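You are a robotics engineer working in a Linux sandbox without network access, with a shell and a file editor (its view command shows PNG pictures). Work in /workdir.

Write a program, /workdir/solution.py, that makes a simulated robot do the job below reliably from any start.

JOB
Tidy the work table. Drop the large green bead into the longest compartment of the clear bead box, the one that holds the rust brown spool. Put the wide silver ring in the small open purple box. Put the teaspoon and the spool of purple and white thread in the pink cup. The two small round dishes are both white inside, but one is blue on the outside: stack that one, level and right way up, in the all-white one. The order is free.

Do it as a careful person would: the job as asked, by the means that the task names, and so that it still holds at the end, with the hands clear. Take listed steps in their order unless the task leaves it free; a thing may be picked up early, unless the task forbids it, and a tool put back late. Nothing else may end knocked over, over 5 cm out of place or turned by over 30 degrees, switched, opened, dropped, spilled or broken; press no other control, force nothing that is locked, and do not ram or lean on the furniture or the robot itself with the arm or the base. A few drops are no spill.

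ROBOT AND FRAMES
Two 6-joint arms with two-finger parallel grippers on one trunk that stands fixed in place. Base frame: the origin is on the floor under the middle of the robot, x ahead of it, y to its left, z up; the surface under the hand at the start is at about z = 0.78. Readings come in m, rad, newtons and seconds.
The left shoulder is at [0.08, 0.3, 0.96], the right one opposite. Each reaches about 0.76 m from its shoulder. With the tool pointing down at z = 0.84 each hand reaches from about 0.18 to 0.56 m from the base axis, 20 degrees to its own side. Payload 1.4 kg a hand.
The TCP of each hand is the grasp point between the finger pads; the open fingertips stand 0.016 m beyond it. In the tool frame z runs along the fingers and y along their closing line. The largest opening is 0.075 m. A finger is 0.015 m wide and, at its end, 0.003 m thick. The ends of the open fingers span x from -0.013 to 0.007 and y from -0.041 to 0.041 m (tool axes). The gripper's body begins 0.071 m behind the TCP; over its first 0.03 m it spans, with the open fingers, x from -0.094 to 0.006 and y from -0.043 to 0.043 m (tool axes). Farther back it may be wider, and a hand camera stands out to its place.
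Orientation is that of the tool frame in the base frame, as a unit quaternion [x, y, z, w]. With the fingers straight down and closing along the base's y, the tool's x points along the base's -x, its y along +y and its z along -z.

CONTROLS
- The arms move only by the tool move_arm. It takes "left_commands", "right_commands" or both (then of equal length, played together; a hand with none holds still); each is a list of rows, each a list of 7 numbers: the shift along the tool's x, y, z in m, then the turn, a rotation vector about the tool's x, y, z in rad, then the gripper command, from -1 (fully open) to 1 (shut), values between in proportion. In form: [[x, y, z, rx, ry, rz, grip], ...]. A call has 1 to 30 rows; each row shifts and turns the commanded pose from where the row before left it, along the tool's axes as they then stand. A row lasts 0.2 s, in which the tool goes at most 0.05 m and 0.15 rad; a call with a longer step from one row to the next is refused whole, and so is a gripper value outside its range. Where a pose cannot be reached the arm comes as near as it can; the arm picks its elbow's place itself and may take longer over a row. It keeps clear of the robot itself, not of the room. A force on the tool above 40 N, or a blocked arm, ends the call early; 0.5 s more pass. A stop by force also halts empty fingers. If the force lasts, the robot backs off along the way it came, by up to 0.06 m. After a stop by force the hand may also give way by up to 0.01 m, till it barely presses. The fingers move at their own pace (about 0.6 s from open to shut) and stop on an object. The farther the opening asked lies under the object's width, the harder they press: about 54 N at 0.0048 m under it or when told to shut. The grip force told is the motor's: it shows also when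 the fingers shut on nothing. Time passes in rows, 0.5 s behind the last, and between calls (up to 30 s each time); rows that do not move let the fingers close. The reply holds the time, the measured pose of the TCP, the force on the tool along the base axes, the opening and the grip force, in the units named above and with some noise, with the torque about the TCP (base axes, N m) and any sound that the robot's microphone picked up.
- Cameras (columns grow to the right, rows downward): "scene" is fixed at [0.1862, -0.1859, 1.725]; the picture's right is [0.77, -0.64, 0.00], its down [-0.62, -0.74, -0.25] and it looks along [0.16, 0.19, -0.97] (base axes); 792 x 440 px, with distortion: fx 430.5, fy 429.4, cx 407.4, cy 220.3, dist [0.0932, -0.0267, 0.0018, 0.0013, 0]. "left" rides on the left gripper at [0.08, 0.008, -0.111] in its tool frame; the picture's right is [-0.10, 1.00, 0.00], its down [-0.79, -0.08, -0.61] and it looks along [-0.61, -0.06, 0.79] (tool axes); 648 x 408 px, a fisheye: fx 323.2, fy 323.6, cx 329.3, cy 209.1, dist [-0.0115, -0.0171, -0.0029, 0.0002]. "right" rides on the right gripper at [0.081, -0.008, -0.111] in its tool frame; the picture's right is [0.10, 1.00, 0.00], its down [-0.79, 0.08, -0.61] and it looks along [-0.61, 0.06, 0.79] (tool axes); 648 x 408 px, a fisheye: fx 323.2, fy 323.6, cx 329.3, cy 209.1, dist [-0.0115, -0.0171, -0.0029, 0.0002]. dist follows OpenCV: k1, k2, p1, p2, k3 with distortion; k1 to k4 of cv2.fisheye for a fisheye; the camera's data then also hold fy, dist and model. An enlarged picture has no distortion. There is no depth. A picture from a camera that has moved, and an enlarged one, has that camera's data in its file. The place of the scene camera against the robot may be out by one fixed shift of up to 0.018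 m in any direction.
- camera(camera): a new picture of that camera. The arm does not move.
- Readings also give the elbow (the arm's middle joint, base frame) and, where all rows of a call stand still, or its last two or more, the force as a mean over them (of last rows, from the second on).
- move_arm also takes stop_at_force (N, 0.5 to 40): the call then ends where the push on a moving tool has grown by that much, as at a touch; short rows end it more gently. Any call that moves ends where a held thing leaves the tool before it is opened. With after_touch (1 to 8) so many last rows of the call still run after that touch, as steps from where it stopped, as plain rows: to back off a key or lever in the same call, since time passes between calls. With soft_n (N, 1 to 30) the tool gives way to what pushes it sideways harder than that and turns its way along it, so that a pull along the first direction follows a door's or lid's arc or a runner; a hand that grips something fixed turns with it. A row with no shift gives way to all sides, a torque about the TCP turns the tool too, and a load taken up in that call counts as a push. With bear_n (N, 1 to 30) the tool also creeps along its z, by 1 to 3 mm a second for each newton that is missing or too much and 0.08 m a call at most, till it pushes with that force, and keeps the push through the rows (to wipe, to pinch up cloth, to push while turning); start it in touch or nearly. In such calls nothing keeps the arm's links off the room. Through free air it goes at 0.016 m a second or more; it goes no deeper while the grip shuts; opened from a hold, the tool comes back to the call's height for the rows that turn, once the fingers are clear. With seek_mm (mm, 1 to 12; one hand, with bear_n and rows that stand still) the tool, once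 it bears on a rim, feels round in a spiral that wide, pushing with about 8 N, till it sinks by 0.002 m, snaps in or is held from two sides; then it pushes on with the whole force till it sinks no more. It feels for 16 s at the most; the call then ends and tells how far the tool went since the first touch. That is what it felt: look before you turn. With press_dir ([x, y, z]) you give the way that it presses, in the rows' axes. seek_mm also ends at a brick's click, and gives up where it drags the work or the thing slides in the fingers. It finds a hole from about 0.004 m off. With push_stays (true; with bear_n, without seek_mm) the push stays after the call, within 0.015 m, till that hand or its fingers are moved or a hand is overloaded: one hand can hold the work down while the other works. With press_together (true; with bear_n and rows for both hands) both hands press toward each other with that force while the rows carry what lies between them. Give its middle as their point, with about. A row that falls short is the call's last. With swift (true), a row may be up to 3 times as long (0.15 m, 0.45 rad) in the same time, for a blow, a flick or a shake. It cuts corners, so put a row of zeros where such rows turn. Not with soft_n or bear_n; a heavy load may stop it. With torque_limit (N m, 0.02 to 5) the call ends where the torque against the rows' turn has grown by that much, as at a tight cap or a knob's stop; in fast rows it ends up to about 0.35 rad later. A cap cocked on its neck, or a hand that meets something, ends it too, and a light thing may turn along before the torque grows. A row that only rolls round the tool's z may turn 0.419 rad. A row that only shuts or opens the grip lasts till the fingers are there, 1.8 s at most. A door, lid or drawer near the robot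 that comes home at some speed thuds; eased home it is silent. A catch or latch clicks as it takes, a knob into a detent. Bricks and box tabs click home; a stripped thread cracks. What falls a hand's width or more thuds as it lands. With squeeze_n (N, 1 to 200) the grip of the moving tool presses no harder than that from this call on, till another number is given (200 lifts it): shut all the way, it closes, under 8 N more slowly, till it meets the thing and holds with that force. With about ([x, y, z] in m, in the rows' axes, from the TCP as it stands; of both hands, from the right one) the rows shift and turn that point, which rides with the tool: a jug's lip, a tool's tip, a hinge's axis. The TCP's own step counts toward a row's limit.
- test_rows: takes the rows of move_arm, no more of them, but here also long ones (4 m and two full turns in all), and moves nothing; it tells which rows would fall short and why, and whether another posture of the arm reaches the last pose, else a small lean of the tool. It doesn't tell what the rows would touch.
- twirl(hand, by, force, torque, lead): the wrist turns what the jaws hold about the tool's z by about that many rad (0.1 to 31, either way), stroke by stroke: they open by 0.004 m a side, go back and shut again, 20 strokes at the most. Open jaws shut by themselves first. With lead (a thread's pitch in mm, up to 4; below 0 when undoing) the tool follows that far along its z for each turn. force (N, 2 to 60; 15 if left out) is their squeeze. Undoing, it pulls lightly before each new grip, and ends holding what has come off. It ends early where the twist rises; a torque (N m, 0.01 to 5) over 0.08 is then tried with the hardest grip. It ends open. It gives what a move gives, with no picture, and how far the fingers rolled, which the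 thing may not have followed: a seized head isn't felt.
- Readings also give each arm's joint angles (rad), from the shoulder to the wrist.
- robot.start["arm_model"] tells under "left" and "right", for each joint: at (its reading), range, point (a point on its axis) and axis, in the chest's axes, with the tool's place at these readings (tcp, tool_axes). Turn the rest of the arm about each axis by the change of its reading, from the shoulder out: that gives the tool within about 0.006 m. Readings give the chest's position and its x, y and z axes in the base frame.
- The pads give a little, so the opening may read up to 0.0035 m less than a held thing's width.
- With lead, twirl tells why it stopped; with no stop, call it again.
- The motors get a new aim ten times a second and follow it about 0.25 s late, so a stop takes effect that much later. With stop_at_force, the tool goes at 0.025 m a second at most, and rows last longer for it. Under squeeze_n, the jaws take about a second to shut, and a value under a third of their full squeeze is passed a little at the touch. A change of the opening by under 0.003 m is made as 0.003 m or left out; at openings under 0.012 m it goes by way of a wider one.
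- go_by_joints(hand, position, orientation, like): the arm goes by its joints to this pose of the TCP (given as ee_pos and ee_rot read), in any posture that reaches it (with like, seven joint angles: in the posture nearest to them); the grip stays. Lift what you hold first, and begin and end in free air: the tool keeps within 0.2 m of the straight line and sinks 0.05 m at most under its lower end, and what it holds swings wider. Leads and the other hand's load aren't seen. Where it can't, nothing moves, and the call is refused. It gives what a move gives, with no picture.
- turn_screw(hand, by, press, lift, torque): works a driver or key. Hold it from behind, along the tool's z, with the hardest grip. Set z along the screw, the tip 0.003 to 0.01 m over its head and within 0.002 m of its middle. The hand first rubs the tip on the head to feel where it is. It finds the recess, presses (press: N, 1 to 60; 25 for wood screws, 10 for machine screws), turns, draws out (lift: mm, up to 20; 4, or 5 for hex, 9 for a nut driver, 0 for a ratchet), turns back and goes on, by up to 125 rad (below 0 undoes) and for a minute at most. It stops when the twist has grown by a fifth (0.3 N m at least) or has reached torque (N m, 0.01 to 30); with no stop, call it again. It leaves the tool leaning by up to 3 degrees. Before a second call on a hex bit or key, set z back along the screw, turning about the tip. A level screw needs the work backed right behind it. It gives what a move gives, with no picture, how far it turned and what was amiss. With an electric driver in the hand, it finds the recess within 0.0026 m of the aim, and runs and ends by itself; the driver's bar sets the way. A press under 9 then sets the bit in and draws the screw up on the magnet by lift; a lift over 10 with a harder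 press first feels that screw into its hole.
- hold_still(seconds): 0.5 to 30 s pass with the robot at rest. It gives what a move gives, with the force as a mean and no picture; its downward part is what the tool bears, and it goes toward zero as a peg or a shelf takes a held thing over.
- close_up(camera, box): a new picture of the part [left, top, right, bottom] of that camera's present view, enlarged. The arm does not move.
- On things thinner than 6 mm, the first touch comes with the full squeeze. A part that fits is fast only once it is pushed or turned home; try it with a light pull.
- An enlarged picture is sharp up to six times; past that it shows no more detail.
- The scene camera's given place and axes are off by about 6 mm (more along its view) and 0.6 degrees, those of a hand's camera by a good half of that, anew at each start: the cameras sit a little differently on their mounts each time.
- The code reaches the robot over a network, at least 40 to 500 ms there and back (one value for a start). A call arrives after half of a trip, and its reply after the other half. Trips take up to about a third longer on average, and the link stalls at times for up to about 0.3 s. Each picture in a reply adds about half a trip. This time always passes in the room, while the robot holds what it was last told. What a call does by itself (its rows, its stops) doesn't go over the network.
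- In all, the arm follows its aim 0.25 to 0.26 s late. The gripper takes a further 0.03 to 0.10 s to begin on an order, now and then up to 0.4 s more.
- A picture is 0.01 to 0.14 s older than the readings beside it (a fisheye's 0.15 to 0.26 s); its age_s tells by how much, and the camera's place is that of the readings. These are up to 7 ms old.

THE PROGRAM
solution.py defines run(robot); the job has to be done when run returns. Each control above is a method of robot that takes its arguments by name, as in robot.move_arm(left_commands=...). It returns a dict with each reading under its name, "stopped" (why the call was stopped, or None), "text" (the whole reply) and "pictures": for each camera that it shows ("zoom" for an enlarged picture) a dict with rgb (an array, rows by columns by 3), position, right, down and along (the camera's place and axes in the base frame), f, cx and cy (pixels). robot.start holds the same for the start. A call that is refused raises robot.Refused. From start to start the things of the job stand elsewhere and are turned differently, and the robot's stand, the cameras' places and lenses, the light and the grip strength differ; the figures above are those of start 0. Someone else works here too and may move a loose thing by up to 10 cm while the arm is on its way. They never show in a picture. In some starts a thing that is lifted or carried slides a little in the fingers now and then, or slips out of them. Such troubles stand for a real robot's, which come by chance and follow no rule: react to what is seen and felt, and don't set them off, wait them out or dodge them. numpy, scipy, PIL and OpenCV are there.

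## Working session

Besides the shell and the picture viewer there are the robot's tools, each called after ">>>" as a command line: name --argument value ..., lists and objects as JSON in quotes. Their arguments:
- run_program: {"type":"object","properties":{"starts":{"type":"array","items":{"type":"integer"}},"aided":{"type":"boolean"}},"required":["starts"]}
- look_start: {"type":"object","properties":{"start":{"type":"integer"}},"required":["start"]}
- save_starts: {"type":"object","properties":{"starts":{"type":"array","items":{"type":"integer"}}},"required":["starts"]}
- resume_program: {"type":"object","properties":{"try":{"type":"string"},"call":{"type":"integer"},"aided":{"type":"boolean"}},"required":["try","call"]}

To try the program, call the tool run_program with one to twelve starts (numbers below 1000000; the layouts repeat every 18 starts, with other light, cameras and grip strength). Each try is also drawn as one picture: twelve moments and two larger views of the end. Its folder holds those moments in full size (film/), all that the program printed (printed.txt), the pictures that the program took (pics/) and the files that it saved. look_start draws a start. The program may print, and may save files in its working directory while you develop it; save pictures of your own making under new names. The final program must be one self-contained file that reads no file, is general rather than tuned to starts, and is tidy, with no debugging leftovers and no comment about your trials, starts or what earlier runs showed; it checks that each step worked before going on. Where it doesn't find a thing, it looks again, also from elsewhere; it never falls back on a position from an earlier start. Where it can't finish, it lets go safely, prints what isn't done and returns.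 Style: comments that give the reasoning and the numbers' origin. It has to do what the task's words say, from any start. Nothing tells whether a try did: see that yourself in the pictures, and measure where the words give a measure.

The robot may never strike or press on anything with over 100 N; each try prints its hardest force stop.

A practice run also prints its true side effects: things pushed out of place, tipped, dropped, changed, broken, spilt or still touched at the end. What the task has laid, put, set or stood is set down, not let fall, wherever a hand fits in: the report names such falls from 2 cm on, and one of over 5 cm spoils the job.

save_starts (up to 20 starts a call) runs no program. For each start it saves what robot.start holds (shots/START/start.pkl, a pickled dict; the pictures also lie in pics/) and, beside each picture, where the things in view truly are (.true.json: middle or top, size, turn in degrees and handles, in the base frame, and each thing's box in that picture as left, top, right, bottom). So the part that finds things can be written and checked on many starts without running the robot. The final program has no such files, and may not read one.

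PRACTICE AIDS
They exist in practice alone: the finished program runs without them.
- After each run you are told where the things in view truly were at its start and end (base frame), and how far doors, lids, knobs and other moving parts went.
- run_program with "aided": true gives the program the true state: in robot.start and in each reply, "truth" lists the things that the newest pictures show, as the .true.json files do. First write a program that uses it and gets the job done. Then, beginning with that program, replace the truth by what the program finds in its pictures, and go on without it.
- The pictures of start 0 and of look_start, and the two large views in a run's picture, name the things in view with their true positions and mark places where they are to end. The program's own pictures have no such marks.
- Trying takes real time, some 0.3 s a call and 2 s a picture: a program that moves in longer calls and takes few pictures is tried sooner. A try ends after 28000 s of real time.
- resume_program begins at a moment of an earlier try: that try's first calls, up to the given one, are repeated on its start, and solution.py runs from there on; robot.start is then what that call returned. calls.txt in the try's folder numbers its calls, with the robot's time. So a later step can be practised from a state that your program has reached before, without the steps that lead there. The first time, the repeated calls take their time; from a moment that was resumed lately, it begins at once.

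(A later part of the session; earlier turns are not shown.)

```bash
cd /workdir && ls && wc -l src/*.py dev/*.py && cat build.sh && cat src/a_base.py
```

```text
__pycache__
build.sh
calfit.py
common.py
dev
e1.py
ed.py
fric.py
fric2.py
lg.py
mont.py
off.py
pics
plan_test.py
pnp.py
reg.py
runs
self1.py
self2.py
shots
show.py
slides.py
solution.py
src
src_v1
src_v2
start0
t1.py
t10.py
t11.py
t12.py
t13.py
t14.py
t15.py
t16.py
t17.py
t18.py
t2.py
t3.py
t4.py
t5.py
t6.py
t7.py
t8.py
t9.py
t_box.py
t_dish.py
tv.sh
v
   344 src/a_base.py
   338 src/b_view.py
   327 src/c_things.py
   343 src/d_bench.py
   400 src/e_jobs.py
   216 src/f_work.py
    84 src/k0.py
    74 dev/full.py
    34 dev/log.py
    34 dev/m1.py
    31 dev/m2.py
    17 dev/survey.py
  2242 total
#!/bin/bash
# usage: build.sh [dev tail]   -> solution.py
cd /workdir
cat src/a_base.py src/b_view.py $(ls src/[c-j]_*.py 2>/dev/null) > solution.py
if [ -n "$1" ]; then cat dev/log.py "$@" >> solution.py; fi
python3 -m py_compile solution.py && wc -l solution.py
"""Tidy the bead table with two arms and their hand cameras.

The arms' readings are off by several degrees, so the program first looks at the
table from a number of postures and works out the joints' true zeros from the
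grain of the wood. The same pictures show where the things stand. Each thing is
then looked at again from close by before it is taken, and so is its goal before
it is let go; what has moved or slipped meanwhile is found and taken anew.

Lengths are in metres, angles in radians, places in the base frame. A pose is a
pair (TCP, tool axes as columns). Sizes of things were measured in pictures.
"""
import contextlib
import itertools

import cv2
import numpy as np
from scipy.ndimage import distance_transform_edt, map_coordinates
from scipy.optimize import least_squares, minimize
from scipy.spatial.distance import cdist
from scipy.spatial.transform import Rotation

TABLE = 0.78                        # the table top, as the task gives it
MAT = TABLE + 0.004                 # the top of the knitted mat on it
UP = np.array([0.0, 0.0, 1.0])
DOWN_AXES = np.diag([-1.0, 1.0, -1.0])   # fingers down, camera toward the robot
FULL_OPENING = 0.075
TIP = 0.016                         # the fingertips stand this far beyond the TCP
rad = np.radians


class Setback(Exception):
    """A step did not work out; it is begun again after a fresh look."""


# ------------------------------------------------------------------ geometry

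def unit(v):
    return v / np.linalg.norm(v, axis=-1, keepdims=True)


def wrap(angle):
    return (angle + np.pi) % (2 * np.pi) - np.pi


def turn(vector):
    return Rotation.from_rotvec(vector).as_matrix()


def turn_between(a, b):
    """Rotation vector, in the base frame, that takes the axes a to the axes b."""
    return Rotation.from_matrix(b @ np.swapaxes(a, -1, -2)).as_rotvec()


def heading_of(v):
    return np.arctan2(v[..., 1], v[..., 0])


def level(heading):
    """The level unit vector with this heading."""
    return np.stack([np.cos(heading), np.sin(heading), np.zeros_like(heading)], -1)


def tool_axes(heading, tilt=0.0, roll=0.0):
    """Fingers leaning by tilt from straight down toward heading. With no roll they
    close level and the camera is on the side away from heading: low for a tilt
    above zero, high for one below."""
    angles = np.stack(np.broadcast_arrays(heading, -np.asarray(tilt), -np.asarray(roll)), -1)
    return Rotation.from_euler("ZYZ", angles).as_matrix() @ DOWN_AXES


def apply(axes, v):
    return np.einsum("...ij,...j->...i", axes, v)


def grid(*ranges):
    """Every combination of the given values, one array for each range."""
    return [g.ravel() for g in np.meshgrid(*ranges, indexing="ij")]


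class Kinematics:
    """One arm in closed form: a turn about the vertical, three parallel pitch
    joints, then yaw and roll about one point. Works on whole arrays of postures."""

    JOINTS = [0, 1, 3, 4, 5, 6]     # the third of the seven readings is no joint

    def __init__(self, model, chest, sign):
        points = np.array(model["point"])[self.JOINTS] + chest
        at = np.array(model["at"])[self.JOINTS]
        roll_axis = unit(np.array(model["axis"][6]))
        base, shoulder, elbow, wrist, yaw_point, roll_point = points
        hub = roll_point + roll_axis * ((yaw_point - roll_point) @ roll_axis)
        self.sign = sign            # the right arm (-1) mirrors the left (+1)
        self.limits = np.array(model["range"])[self.JOINTS]
        self.base = np.array([base[0], base[1], shoulder[2]])
        self.neck, self.upper, self.fore, self.link = (
            np.linalg.norm(b - a) for a, b in
            ((self.base, shoulder), (shoulder, elbow), (elbow, wrist), (wrist, hub)))
        self.bend = at[1] + at[2] - np.arccos((wrist - elbow)[2] / self.fore)
        self.hub_to_tcp = np.array(model["tool_axes"]) @ (model["tcp"] + chest - hub)
        self.shift = np.zeros(3)    # where the whole arm truly stands, less where it is said to

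    def chain(self, q):
        """Elbow, wrist, the hub of yaw and roll, TCP and tool axes at the angles q."""
        q = np.moveaxis(q, -1, 0)
        azimuth, pitch = -self.sign * q[0], q[1] + q[2] + q[3]
        out = level(azimuth)

        def limb(length, angle):
            return length * (np.sin(angle)[..., None] * out + np.cos(angle)[..., None] * UP)

        elbow = self.base + self.shift + self.neck * out + limb(self.upper, q[1])
        wrist = elbow + limb(self.fore, q[1] + q[2] - self.bend)
        hub = wrist + limb(self.link, pitch)
        hand = np.stack([pitch - np.pi, self.sign * (q[4] - np.pi / 2), self.sign * q[5]], -1)
        axes = turn(azimuth[..., None] * UP) @ Rotation.from_euler("YXZ", hand).as_matrix() @ DOWN_AXES
        return elbow, wrist, hub, hub + axes @ self.hub_to_tcp, axes

    def pose(self, q):
        return self.chain(q)[3:]

    def solve(self, tcp, axes):
        """The angles for a pose, elbow up; NaN where it is out of reach."""
        hub = tcp - axes @ self.hub_to_tcp - self.base - self.shift
        azimuth = heading_of(hub)
        m = turn(-azimuth[..., None] * UP) @ axes @ DOWN_AXES
        pitch = np.arctan2(m[..., 0, 2], m[..., 2, 2]) + np.pi
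        yaw = -np.arcsin(np.clip(m[..., 1, 2], -1, 1))
        roll = np.arctan2(m[..., 1, 0], m[..., 1, 1])
        out = np.hypot(hub[..., 0], hub[..., 1]) - self.neck - self.link * np.sin(pitch)
        up = hub[..., 2] - self.link * np.cos(pitch)
        cos = (out ** 2 + up ** 2 - self.upper ** 2 - self.fore ** 2) / (2 * self.upper * self.fore)
        fold = np.where(np.abs(cos) < 1, np.arccos(np.clip(cos, -1, 1)), np.nan)
        lift = np.arctan2(out, up) - np.arctan2(self.fore * np.sin(fold), self.upper + self.fore * cos)
        elbow = fold + self.bend
        return np.stack([-self.sign * azimuth, lift, elbow, wrap(pitch - lift - elbow),
                         np.pi / 2 + self.sign * yaw, self.sign * roll], -1)

    def slack(self, q):
        """How far the nearest joint is from its end (a straight elbow counts as one)."""
        room = np.minimum(q - self.limits[:, 0], self.limits[:, 1] - q).min(-1)
        return np.nan_to_num(np.minimum(room, (q[..., 2] - self.bend) / 2 - 0.1), nan=-1.0)


# A finger in tool axes, as sections (z, least x, thickness): its edge on the
# camera's side runs straight at x = FINGER_FRONT, the other slants at 45 degrees.
FINGER = np.array([[TIP, -0.006, 0.003], [-0.013, -0.033, 0.007],
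                   [-0.035, -0.053, 0.015], [-0.060, -0.097, 0.025]])
FINGER_FRONT = 0.006
# The rest of the hand as balls (x, y, z, radius): the rail, the motor, the camera.
HAND_BALLS = np.array(
    [[x, y, -0.076, 0.016] for x in (-0.082, -0.057, -0.033, -0.008) for y in (-0.03, 0.0, 0.03)]
    + [[-0.044, 0.0, z, 0.032] for z in (-0.105, -0.135)]
    + [[-0.084, 0.0, -0.1, 0.016], [0.02, 0.0, -0.122, 0.012], [0.05, 0.0, -0.122, 0.012],
       [0.087, 0.0, -0.12, 0.026]])


def finger_points(opening, side, depths):
    """Points round one finger's sections at these depths (tool axes)."""
    back = np.interp(-depths, -FINGER[:, 0], FINGER[:, 1])
    thick = np.interp(-depths, -FINGER[:, 0], FINGER[:, 2])
    return np.concatenate([
        np.stack([back + (FINGER_FRONT - back) * a, side * (opening / 2 + thick * b), depths], -1)
        for a in (0.0, 0.33, 0.67, 1.0) for b in (0.0, 1.0)])


def finger_slices(opening):
    depths = np.linspace(TIP, -0.062, 9)
    return [finger_points(opening, side, depths[k:k + 2]) for side in (-1, 1) for k in range(8)]


# ------------------------------------------------------------------ moving

# How far each joint trails its command while it turns, measured on slow moves; the
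# shoulder's figure is for each metre of reach, since its friction grows with its load.
TRAILING = np.array([0.0035, 0.029, 0.006, 0.006, 0.0055, 0.005])
STILL = np.zeros(6)


class Arm:
    """One arm. Poses given to it and read from it are true ones: the readings
    with the joints' zero errors taken out."""

    def __init__(self, robot, name, readings):
        self.robot, self.name, self.readings = robot, name, readings
        self.sign = 1 if name == "left" else -1
        self.kin = Kinematics(robot.start["arm_model"][name],
                              np.array(robot.start["chest position"]), self.sign)
        self.offsets = np.zeros(6)  # true angles less read angles, on the whole
        self.play = np.zeros(6)     # what bending and backlash add to that just now
        self.grain = None           # the map of the table that tells the play
        self.mount = np.zeros(6)    # the camera's turn and shift on its mount, tool axes
        self.wood = None            # the table's colour in this hand's camera
        self.aim = self.read_angles  # where the joints are meant to be, as read
        self.sag = np.zeros(6)      # by how much the command has to lead them, friction apart
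        self.command = self.kin.pose(self.aim)
        self.asked_opening = FULL_OPENING
        self.held = None            # the thing in the fingers, posed in tool axes
        self.taken_at = None        # the pose in which it was taken, and how it was held then
        self.way_back = []          # while the hand is down among things: the TCPs it came by
        self.ahead = []             # the postures that it is about to go through
        self.shunned = []           # postures to which no way was found

    @property
    def zeros(self):
        return self.offsets + self.play

    @property
    def read_angles(self):
        return np.array(self.readings[self.name + "_joint angles"])[Kinematics.JOINTS]

    @property
    def angles(self):
        return self.read_angles + self.zeros

    @property
    def intended(self):
        return self.aim + self.zeros

    @property
    def pose(self):
        return self.kin.pose(self.angles)

    @property
    def miss(self):
        """From the TCP to where it is meant to be."""
        return self.kin.pose(self.intended)[0] - self.pose[0]

    @property
    def opening(self):
        return self.readings[self.name + "_opening"]

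    def carried(self):
        return self.held.out_of(*self.pose)

    def slack(self, q):
        return np.minimum(self.kin.slack(q), self.kin.slack(q - self.zeros))

    def shuns(self, postures):
        return (cdist(postures, np.reshape(self.shunned, (-1, 6)), "chebyshev") < 0.2).any(1)

    def rows(self, tcps, axes):
        """Rows that lead the commanded pose through these poses."""
        tcps, axes = np.vstack([self.command[0], tcps]), np.concatenate([self.command[1][None], axes])
        return (np.stack([np.diff(tcps, axis=0), turn_between(axes[:-1], axes[1:])], 1) @ axes[:-1]).reshape(-1, 6)

    def commands(self, rows):
        grip = float(np.clip(1 - 2 * self.asked_opening / FULL_OPENING, -1, 1))
        return {self.name + "_commands": [[*map(float, row), grip] for row in rows]}

    def allows(self, postures):
        """Whether the robot would go through these true postures; it has its own idea of keeping clear of itself."""
        rows = self.rows(*self.kin.pose(postures - self.zeros + self.sag))
        try:
            return "fall short" not in self.robot.test_rows(**self.commands(rows))["text"]
        except self.robot.Refused:
            return False

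    def send(self, rows, **options):
        """Play rows; a stop or a row that falls short is a setback."""
        for first in range(0, len(rows), 30):
            try:
                reply = self.robot.move_arm(**self.commands(rows[first:first + 30]), **options)
            except self.robot.Refused as refusal:
                raise Setback(f"the {self.name} arm refused a move: {refusal}") from None
            self.readings.update(reply)
            if reply["stopped"] or "out of reach" in reply["text"]:
                self.aim = self.read_angles     # the robot goes on from where the arm is
                self.command = self.kin.pose(self.aim)
                raise Setback(f"the {self.name} arm was stopped: {reply['stopped'] or 'out of reach'}")

    def follow(self, path, speed=0.2, push=0.03):
        """Go through a row of true postures. The command leads each joint by its sag, and by
        its friction the way it has to turn. What is then missing is added to the sag, but
        push at most, since each millimetre of it presses a newton on anything in the way."""
        path = path - self.zeros
        last_leg = path[-1] - (self.read_angles if len(path) < 12 else path[-10])
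        friction = TRAILING * [1, np.hypot(*(self.kin.pose(path[-1])[0] - self.kin.base)[:2]), 1, 1, 1, 1]
        trail = friction * np.clip(last_leg / 0.004, -1, 1)
        tcps, axes = paced(self.command, self.kin.pose(path + self.sag + trail), speed)
        self.send([*self.rows(tcps, axes), STILL])      # the still row lets the arm arrive
        self.aim, self.command = path[-1], (tcps[-1], axes[-1])
        missing = self.aim - self.read_angles
        # A joint that was not asked to turn tells of its sag only if friction cannot explain the miss.
        unexplained = missing + trail - np.clip(missing + trail, -friction, friction)
        change = 0.8 * np.where(np.abs(last_leg) > 0.004, missing, unexplained)
        size = np.linalg.norm(self.kin.pose(self.aim + change)[0] - self.kin.pose(self.aim)[0])
        self.sag = self.sag + change * min(1, push / (size + 1e-9))

    def slide(self, tcp, axes=None, speed=0.06, push=0.008):
        """Go straight to a nearby pose."""
        start, start_axes = self.kin.pose(self.intended)
        swing = np.zeros(3) if axes is None else turn_between(start_axes, axes)
        part = np.linspace(0, 1, int(max(np.linalg.norm(tcp - start) / 0.01, np.linalg.norm(swing) / 0.05)) + 2)[:, None]
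        path = self.kin.solve(start + part * (tcp - start), turn(part * swing) @ start_axes)
        if self.slack(path[1:]).min() < min(-0.03, self.slack(self.intended)):
            raise Setback(f"the {self.name} arm cannot reach along its way")
        self.follow(path, speed, push)

    def advance(self, tcp, axes, speed=0.05):
        """Go on to a pose down among the things. Friction leaves the TCP up to 5 mm off, which is
        made good; False if it stays farther off, since then something is in the way."""
        self.way_back.append(self.kin.pose(self.intended)[0])
        self.slide(tcp, axes, speed, 0.004)
        for _ in range(2):
            if 0.002 < np.linalg.norm(self.miss) < 0.009:
                self.follow(self.intended[None], push=0.003)
        return np.linalg.norm(self.miss) < 0.007

    def come_out(self):
        while self.way_back:
            self.slide(self.way_back[-1])
            self.way_back.pop()

    def set_opening(self, opening, squeeze=200):
        self.asked_opening = opening
        self.send([STILL], squeeze_n=squeeze)

    def look(self):
        view = View(self, self.robot.camera(camera=self.name)["pictures"][self.name])
        if self.grain is not None:
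            self.grain.locate(view)
            self.play = view.play
        return view


def paced(start, poses, speed):
    """One pose for each row of a move at about speed (m/s) from start through the poses."""
    tcps, axes = np.vstack([start[0], poses[0]]), np.concatenate([start[1][None], poses[1]])
    shifts, turns = np.diff(tcps, axis=0), turn_between(axes[:-1], axes[1:])
    # A row lasts 0.2 s and may turn by 0.15 rad; slow moves turn slowly too.
    cost = np.maximum(np.linalg.norm(shifts, axis=1) / (0.2 * speed), np.linalg.norm(turns, axis=1) / min(0.14, speed))
    marks = np.concatenate([[0], np.cumsum(cost + 1e-9)])
    steps = np.ones(int(np.ceil(marks[-1])) + (marks[-1] > 2))
    if marks[-1] > 2:               # half steps at both ends keep the soft arm from swinging
        steps[[0, -1]] = 0.5
    at = np.interp(np.cumsum(steps) / steps.sum() * marks[-1], marks, np.arange(len(marks)))
    k = np.minimum(at.astype(int), len(shifts) - 1)
    return tcps[k] + (at - k)[:, None] * shifts[k], turn((at - k)[:, None] * turns[k]) @ axes[k]


def joint_path(start, end):
    return np.linspace(start, end, int(np.abs(end - start).max() / 0.03) + 2)
```

```bash
cd /workdir && cat src/b_view.py
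```

```text
# ------------------------------------------------------------------ seeing

# Tints of the things, as View.balanced_colours gives them; several where shade changes them.
TINTS = {
    "wood": [(0.0, 0.0)], "grey": [(-0.13, 0.18)], "green": [(-0.62, -0.15), (-0.45, -0.08)],
    "pink": [(0.12, 0.31), (0.21, 0.24)], "mat": [(0.40, 0.53)], "rust": [(0.44, 0.11), (0.55, 0.0)],
    "purple": [(0.06, 0.66), (0.16, 0.87), (0.16, 0.60)], "thread": [(-0.08, 0.42), (-0.07, 0.54)],
    "navy": [(-0.5, 0.58), (-0.35, 0.45)], "yellow": [(0.1, -0.4), (0.25, -0.6)]}


def above_surround(image, clear):
    steps = np.clip(image * clear * 100 + 128, 0, 255).astype(np.uint8)
    return image - (cv2.medianBlur(steps, 81).astype(np.float32) - 127.5) / 100


def camera_pose(arm, angles, seat_position, seat_axes):
    """True place and axes (right, down, along as columns) of a hand's camera, and of its tool."""
    tcp, tool = arm.kin.pose(angles + arm.offsets)
    return tcp + apply(tool, seat_position + arm.mount[3:]), tool @ turn(arm.mount[:3]) @ seat_axes, tcp, tool


class View:
    """One picture of a hand's fisheye camera, with the place it was taken from."""

    def __init__(self, arm, picture):
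        self.arm, self.rgb = arm, picture["rgb"]
        self.focal = np.array([picture["f"], picture["fy"]])
        self.middle = np.array([picture["cx"], picture["cy"]])
        self.lens = np.append(picture["dist"][::-1], 1.0)
        self.angles, self.opening = arm.read_angles, arm.opening
        tcp, tool = arm.kin.pose(self.angles)
        self.seat = ((picture["position"] - tcp + arm.kin.shift) @ tool,
                     tool.T @ np.array([picture["right"], picture["down"], picture["along"]]).T)
        self.play = np.zeros(6)     # what the joints' backlash adds in this one picture
        self.place()
        self.tint, self.light = self.balanced_colours()
        self.classes = {}

    def balanced_colours(self):
        """Each pixel's tint (log red and log blue over green) and log brightness, with
        the wood as zero: that takes out the camera's cast and exposure."""
        smooth = cv2.GaussianBlur(self.rgb.astype(np.float32), (0, 0), 0.8) + 8
        hue, saturation, value = cv2.split(cv2.cvtColor(smooth, cv2.COLOR_RGB2HSV))
        wood = self.clear & (hue > 20) & (hue < 55) & (saturation > 0.1) & (saturation < 0.4) & (value > 70)
        if wood.sum() > 4000 or self.arm.wood is None:
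            self.arm.wood = np.median(smooth[wood if wood.any() else self.clear], 0)
        logs = np.log(smooth / self.arm.wood)
        return logs[..., ::2] - logs[..., 1:2], logs.mean(2)

    def colour(self, name):
        """For each pixel how surely it is of this colour, from 0 to 1."""
        if not self.classes:
            weights = {key: sum(np.exp(-((self.tint - np.float32(tint)) ** 2).sum(2) / (2 * 0.07 ** 2))
                                for tint in tints) for key, tints in TINTS.items()}
            total = sum(weights.values()) + 1e-12
            self.classes = {key: weight / total for key, weight in weights.items()}
            lit = np.clip((self.light + 0.75) / 0.3, 0, 1)
            grey = self.classes.pop("grey")
            # Bare metal has no colour of its own; it is paler or brighter than what lies round it.
            paler = self.tint @ np.float32([-0.58, 0.81])
            shine = above_surround(paler, self.clear) / 0.2 + np.maximum(above_surround(self.light, self.clear), 0) / 0.6
            # On purple or on the mat, all that is grey stands out.
            ground = self.classes["purple"] + self.classes["mat"]
            shine = np.maximum(shine, ground - above_surround(ground, self.clear))
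            self.classes.update(white=grey * lit, black=(grey + self.classes["navy"]) * (1 - lit),
                                silver=np.clip(shine, 0, 1) * (grey + self.classes["wood"]),
                                spool=self.classes["thread"] + self.classes["yellow"])     # its core is yellow
            # Through the clear box shows whatever it holds; dark and blue lie both in it and beside it.
            self.classes["clear"] = 1 - self.classes["mat"] - self.classes["wood"] - np.maximum(
                self.classes["navy"], self.classes["black"]) / 2
        return self.classes[name]

    def take_changes_for(self, colour, earlier):
        """Let this colour be whatever differs from all these earlier views from the same stand.
        Shadows change the light alone, and over wide patches."""
        self.colour(colour)
        change = np.min([np.hypot(np.linalg.norm(self.tint - view.tint, axis=2) / 0.12,
                                  above_surround(self.light - view.light, self.clear) / 0.2) for view in earlier], 0)
        self.classes[colour] = np.clip(change - 0.15, 0, 1).astype(np.float32)

    def place(self):
        """Work out the true poses by what is known of the arm's errors now."""
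        self.position, self.axes, self.tcp, self.tool = camera_pose(self.arm, self.angles + self.play, *self.seat)
        self.clear = self.clear_of_hand()

    def pixels(self, points):
        return self.pixels_of_rays((points - self.position) @ self.axes)

    def pixels_of_rays(self, rays):
        side = np.hypot(rays[..., 0], rays[..., 1]) + 1e-9
        angle = np.minimum(np.arctan2(side, rays[..., 2]), 1.5)
        scale = angle * np.polyval(self.lens, angle ** 2) / side
        return self.middle + self.focal * rays[..., :2] * scale[..., None]

    def rays(self, pixels):
        """Unit rays through pixels, in the camera's axes."""
        flat = (pixels - self.middle) / self.focal
        size = np.linalg.norm(flat, axis=-1, keepdims=True) + 1e-9
        angle = size
        for _ in range(6):
            angle = size / np.polyval(self.lens, angle ** 2)
        return np.concatenate([flat / size * np.sin(angle), np.cos(angle)], -1)

    def on_plane(self, pixels, height):
        return meet_plane(self.position, self.rays(pixels) @ self.axes.T, height)

    def from_tool(self, points):
        return self.tcp + points @ self.tool.T

    def clear_of_hand(self):
        """The pixels that show neither the hand itself nor the lens's black corners."""
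        rows, columns = self.rgb.shape[:2]
        clear = np.zeros((rows, columns), np.uint8)
        cv2.circle(clear, tuple(map(int, self.middle)), int(self.focal[0]) - 3, 1, -1)
        body = [np.stack(grid([-0.097, 0.008], [y, y + 0.025], [-0.055, -0.08, -0.1, -0.15]), -1)
                for y in np.arange(-0.075, 0.07, 0.025)]
        return clear.astype(bool) & ~self.covered([self.from_tool(part) for part in finger_slices(self.opening) + body])

    def covered(self, parts):
        """The pixels that show these convex parts, and three more all round."""
        mask = np.zeros(self.rgb.shape[:2], np.uint8)
        for part in parts:
            cv2.fillConvexPoly(mask, cv2.convexHull(self.pixels(part).astype(np.int32)), 1)
        return cv2.dilate(mask, np.ones((7, 7), np.uint8)) > 0

    def sample(self, image, points):
        """The values of an image of this view where these points (a 2-D array of them) show."""
        return cv2.remap(image, self.pixels(points).astype(np.float32), None, cv2.INTER_LINEAR)

    def sharpness(self, points):
        """About how many pixels show a square millimetre of a level surface at these points."""
        away = self.position - points
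        return away[..., 2] / np.linalg.norm(away, axis=-1) ** 3 * (self.focal[0] / 1000) ** 2

    def sees(self, points):
        return self.sample(self.clear.astype(np.float32), points) > 0.99


def meet_plane(origin, rays, height):
    return origin + rays * ((height - origin[..., 2]) / np.minimum(rays[..., 2], -0.05))[..., None]


def plane_points(low, high, step, height):
    """A level grid of points; its first index runs along x, its second along y."""
    x, y = np.meshgrid(np.arange(low[0], high[0], step), np.arange(low[1], high[1], step), indexing="ij")
    return np.stack([x, y, np.full_like(x, height)], -1)


def overhead(views, images, points, weights):
    """The mean of one image for each view at these points; a sharper view counts more."""
    shares = [view.sample(weight.astype(np.float32), points) * view.sharpness(points) for view, weight in zip(views, weights)]
    total = sum(view.sample(image, points) * share for view, image, share in zip(views, images, shares))
    return (total / (sum(shares) + 0.5)).astype(np.float32)


# ------------------------------------------------------------------ calibrating

REACH_LOW, REACH_HIGH = (0.15, -0.6), (0.9, 0.6)    # the part of the table within reach


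def fingertip_pixels(views):
    """Where the two open fingertips show. They stay put and dark in all pictures
    of a hand while what lies behind them changes."""
    view = views[0]
    image = np.percentile([v.rgb.max(2) for v in views], 70, axis=0).astype(np.float32)
    tips = []
    for expected in view.pixels(view.from_tool(TIP_MARKS)):
        # The mount's error of some 3 mm moves a tip by up to 25 pixels.
        corner = np.round(expected).astype(int) - 30
        patch = cv2.resize(image[corner[1]:corner[1] + 70, corner[0]:corner[0] + 60], None,
                           fx=4, fy=4, interpolation=cv2.INTER_CUBIC)
        dark = patch < (np.median(patch[:30]) + np.percentile(patch[-30:], 10)) / 2
        _, labels, stats, _ = cv2.connectedComponentsWithStats(dark.astype(np.uint8))
        rows, columns = np.nonzero(labels == 1 + np.argmax(stats[1:, cv2.CC_STAT_AREA]))
        end = rows < rows.min() + 10
        tips.append(corner + (np.array([columns[end].mean(), rows.min() - 0.5]) - 1.5) / 4)
    return np.array(tips)


# The corners of the open fingertips that stand highest in the picture.
TIP_MARKS = np.array([[FINGER_FRONT, y, TIP] for y in (-0.0392, 0.0392)])


def grain_map(view, points, lowest):
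    """The table's fine pattern as seen from above, evened in contrast, and where it is
    in sight from an elevation of lowest or more."""
    grey = view.sample(np.log(view.rgb.mean(2, dtype=np.float32) + 10), points)
    fine = cv2.GaussianBlur(grey, (0, 0), 0.8) - cv2.GaussianBlur(grey, (0, 0), 5)
    fine /= np.sqrt(cv2.GaussianBlur(fine ** 2, (0, 0), 8) + 1e-5)
    return fine, view.sees(points) & (unit(view.position - points)[..., 2] > np.sin(lowest))


def fills(mask, half):
    """Where a patch of this half size lies wholly within a mask."""
    return cv2.erode(mask.astype(np.uint8), np.ones((2 * half, 2 * half), np.uint8)) > 0


def patch_spots(usable, spacing, edge):
    spots = np.zeros_like(usable)
    spots[edge:-edge:spacing, edge:-edge:spacing] = True
    return np.argwhere(spots & usable)


def patch_shift(first, second, i, j, half, room):
    """By how many cells the patch of one grain map at (i, j) lies off in another; None if it is not found."""
    edge = half + room
    fit = cv2.matchTemplate(second[i - edge:i + edge, j - edge:j + edge],
                            first[i - half:i + half, j - half:j + half], cv2.TM_CCOEFF_NORMED)
    _, best, _, (column, row) = cv2.minMaxLoc(fit)
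    if best < 0.55 or not (0 < row < 2 * room and 0 < column < 2 * room):
        return None
    return np.array([row - room + peak_offset(fit[row - 1:row + 2, column]),
                     column - room + peak_offset(fit[row, column - 1:column + 2]), 0])


def peak_offset(three):
    return 0.5 * (three[0] - three[2]) / min(three[0] - 2 * three[1] + three[2], -1e-6)


def softened(gaps):
    """Gaps, in units of their noise, so weighed that wrong matches count little.
    Neighbouring patches overlap, so each counts half."""
    size = (gaps ** 2).sum(1, keepdims=True) + 1e-9
    return (0.5 * gaps * np.sqrt(np.log1p(size) / size)).ravel()


def match_grain(views, step, search):
    """Find the same patches of table in pairs of views. Returns for each match the
    two views' numbers, the two rays, and whether the patch is of the knitted mat."""
    points = plane_points(REACH_LOW, REACH_HIGH, step, TABLE)
    half, room = int(0.021 / step), int(search / step)
    maps = [grain_map(view, points, rad(32)) for view in views]
    wood, mat = ([cv2.blur(view.sample(view.colour(colour), points), (2 * half, 2 * half)) > 0.8 for view in views]
                 for colour in ("wood", "mat"))
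    whole = [fills(seen, half) for _, seen in maps]
    matches = []
    for a, b in itertools.combinations(range(len(views)), 2):
        both = patch_spots(whole[a] & whole[b] & (wood[a] | mat[a]), half, half + room)
        for i, j in both[::len(both) // 40 + 1]:
            shift = patch_shift(maps[a][0], maps[b][0], i, j, half, room)
            if shift is not None:
                matches.append([a, b, *unit((points[i, j] - views[a].position) @ views[a].axes),
                                *unit((points[i, j] + step * shift - views[b].position) @ views[b].axes), mat[a][i, j]])
    return np.array(matches).reshape(-1, 9)


def calibrate(arms, views):
    """Fit the arms' errors so that all views agree on the table's pattern and the
    fingertips show where they are. Returns the number of matches that then agree."""
    own = [[k for k, view in enumerate(views) if view.arm is arm] for arm in arms]
    tips = [fingertip_pixels([views[k] for k in ks]) for ks in own]
    angles = np.array([view.angles for view in views])
    seats = [np.array([view.seat[k] for view in views]) for k in (0, 1)]
    told = [arm.kin.pose(angles[ks])[0].mean(0) for arm, ks in zip(arms, own)]
    # Expected sizes of the unknowns, from the task's figures: per arm six zeros, the
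    # mount's turn and shift and the arm's shift; the mat's thickness; per view the joints' play.
    spread = np.concatenate([np.tile([0.05] * 6 + [0.006] * 3 + [0.004] * 3 + [0.02] * 3, 2), [0.004],
                             np.tile([0.002, 0.002, 0.002, 0.005, 0.005, 0.005], len(views))])

    def adopt(x):
        x = np.append(x, np.zeros(len(spread) - len(x))) * spread
        for arm, errors in zip(arms, x[:30].reshape(2, 15)):
            arm.offsets, arm.mount, arm.kin.shift = errors[:6], errors[6:12], errors[12:]
        return x[30], x[31:].reshape(-1, 6)

    def misfit(x, matches, noise):
        mat, play = adopt(x)
        position, axes, others = np.zeros((len(views), 3)), np.zeros((len(views), 3, 3)), [x]
        for arm, ks, seen, middle in zip(arms, own, tips, told):
            position[ks], axes[ks], tcp, tool = camera_pose(arm, angles[ks] + play[ks], seats[0][ks], seats[1][ks])
            marks = (tcp[:, None] + TIP_MARKS @ np.swapaxes(tool, 1, 2) - position[ks, None]) @ axes[ks]
            others.append((views[ks[0]].pixels_of_rays(marks.mean(0)) - seen).ravel() / 0.3)
            others.append((tcp.mean(0) - middle) / 0.008)   # on the whole the TCP is read about right
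        a, b = matches[:, :2].astype(int).T
        height = TABLE + mat * matches[:, 8]
        gap = (meet_plane(position[a], apply(axes[a], matches[:, 2:5]), height)
               - meet_plane(position[b], apply(axes[b], matches[:, 5:8]), height))[:, :2] / noise
        return np.concatenate([softened(gap), *others])

    # From coarse to fine; the joints' play is let in only at the last stage.
    x = np.zeros(31)
    for step, search, noises in ((0.002, 0.05, (0.015, 0.004)), (0.002, 0.02, (0.002,)), (0.001, 0.005, (0.0007,))):
        matches = match_grain(views, step, search)
        if step < 0.002:
            x = np.append(x, np.zeros(6 * len(views)))
        for noise in noises:
            x = least_squares(misfit, x, args=(matches, noise), max_nfev=12, ftol=1e-4).x
        for view, play in zip(views, adopt(x)[1]):
            view.play = play
            view.place()
    gaps = np.linalg.norm(misfit(x, matches, 0.0007)[:2 * len(matches)].reshape(-1, 2), axis=1)
    return int((gaps < 0.5).sum())


class Grain:
    """A map of the pattern of wood and mat, a millimetre a cell, made from calibrated views.
    It tells later views where they truly are: sag changes with the posture, by up to 5 mm."""

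    def __init__(self, views, mat):
        self.points = plane_points(REACH_LOW, REACH_HIGH, 0.001, TABLE)
        self.on_mat = mat.beside(self.points) < 0
        self.points[self.on_mat, 2] = MAT
        total, weights = np.zeros((2, *self.points.shape[:2]), np.float32)
        for view in views:
            fine, usable = self.seen_in(view)
            weight = cv2.blur(fills(usable, 5).astype(np.float32), (9, 9)) * view.sharpness(self.points) ** 2
            total += fine * weight
            weights += weight
        self.pattern, self.known = total / (weights + 1e-3), weights > 0.01

    def seen_in(self, view):
        fine, seen = grain_map(view, self.points, rad(22))
        wood, mat = (view.sample(view.colour(colour), self.points) for colour in ("wood", "mat"))
        return fine, seen & (np.where(self.on_mat, mat, wood) > 0.5)

    def locate(self, view):
        """Fit the joints' play in this view, if enough of the pattern shows in it."""
        def gaps(x):
            position, axes, _, _ = camera_pose(view.arm, view.angles + spread * x, *view.seat)
            return (meet_plane(position, rays @ axes.T, targets[:, 2]) - targets)[:, :2]

        half, spread, x = 14, 0.008, np.zeros(6)
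        for room, noises in ((16, (0.004, 0.0015)), (4, (0.0007,))):
            fine, usable = self.seen_in(view)
            spots = patch_spots(fills(usable & self.known, half - 4), 10, half + room)
            found = [(self.points[i, j], shift) for i, j in spots[::len(spots) // 400 + 1]
                     if (shift := patch_shift(fine, self.pattern, i, j, half, room)) is not None]
            if len(found) < 15:
                return
            seen, shifts = np.swapaxes(found, 0, 1)
            rays, targets = unit((seen - view.position) @ view.axes), seen + 0.001 * shifts
            for noise in noises:
                x = least_squares(lambda x: np.append(softened(gaps(x) / noise), x), x, max_nfev=15).x
            # Most matches must agree, on a play that joints can have.
            if np.median(np.linalg.norm(gaps(x), axis=1)) > 0.002 or np.abs(x).max() > 4:
                return
            view.play = spread * x
            view.place()
```

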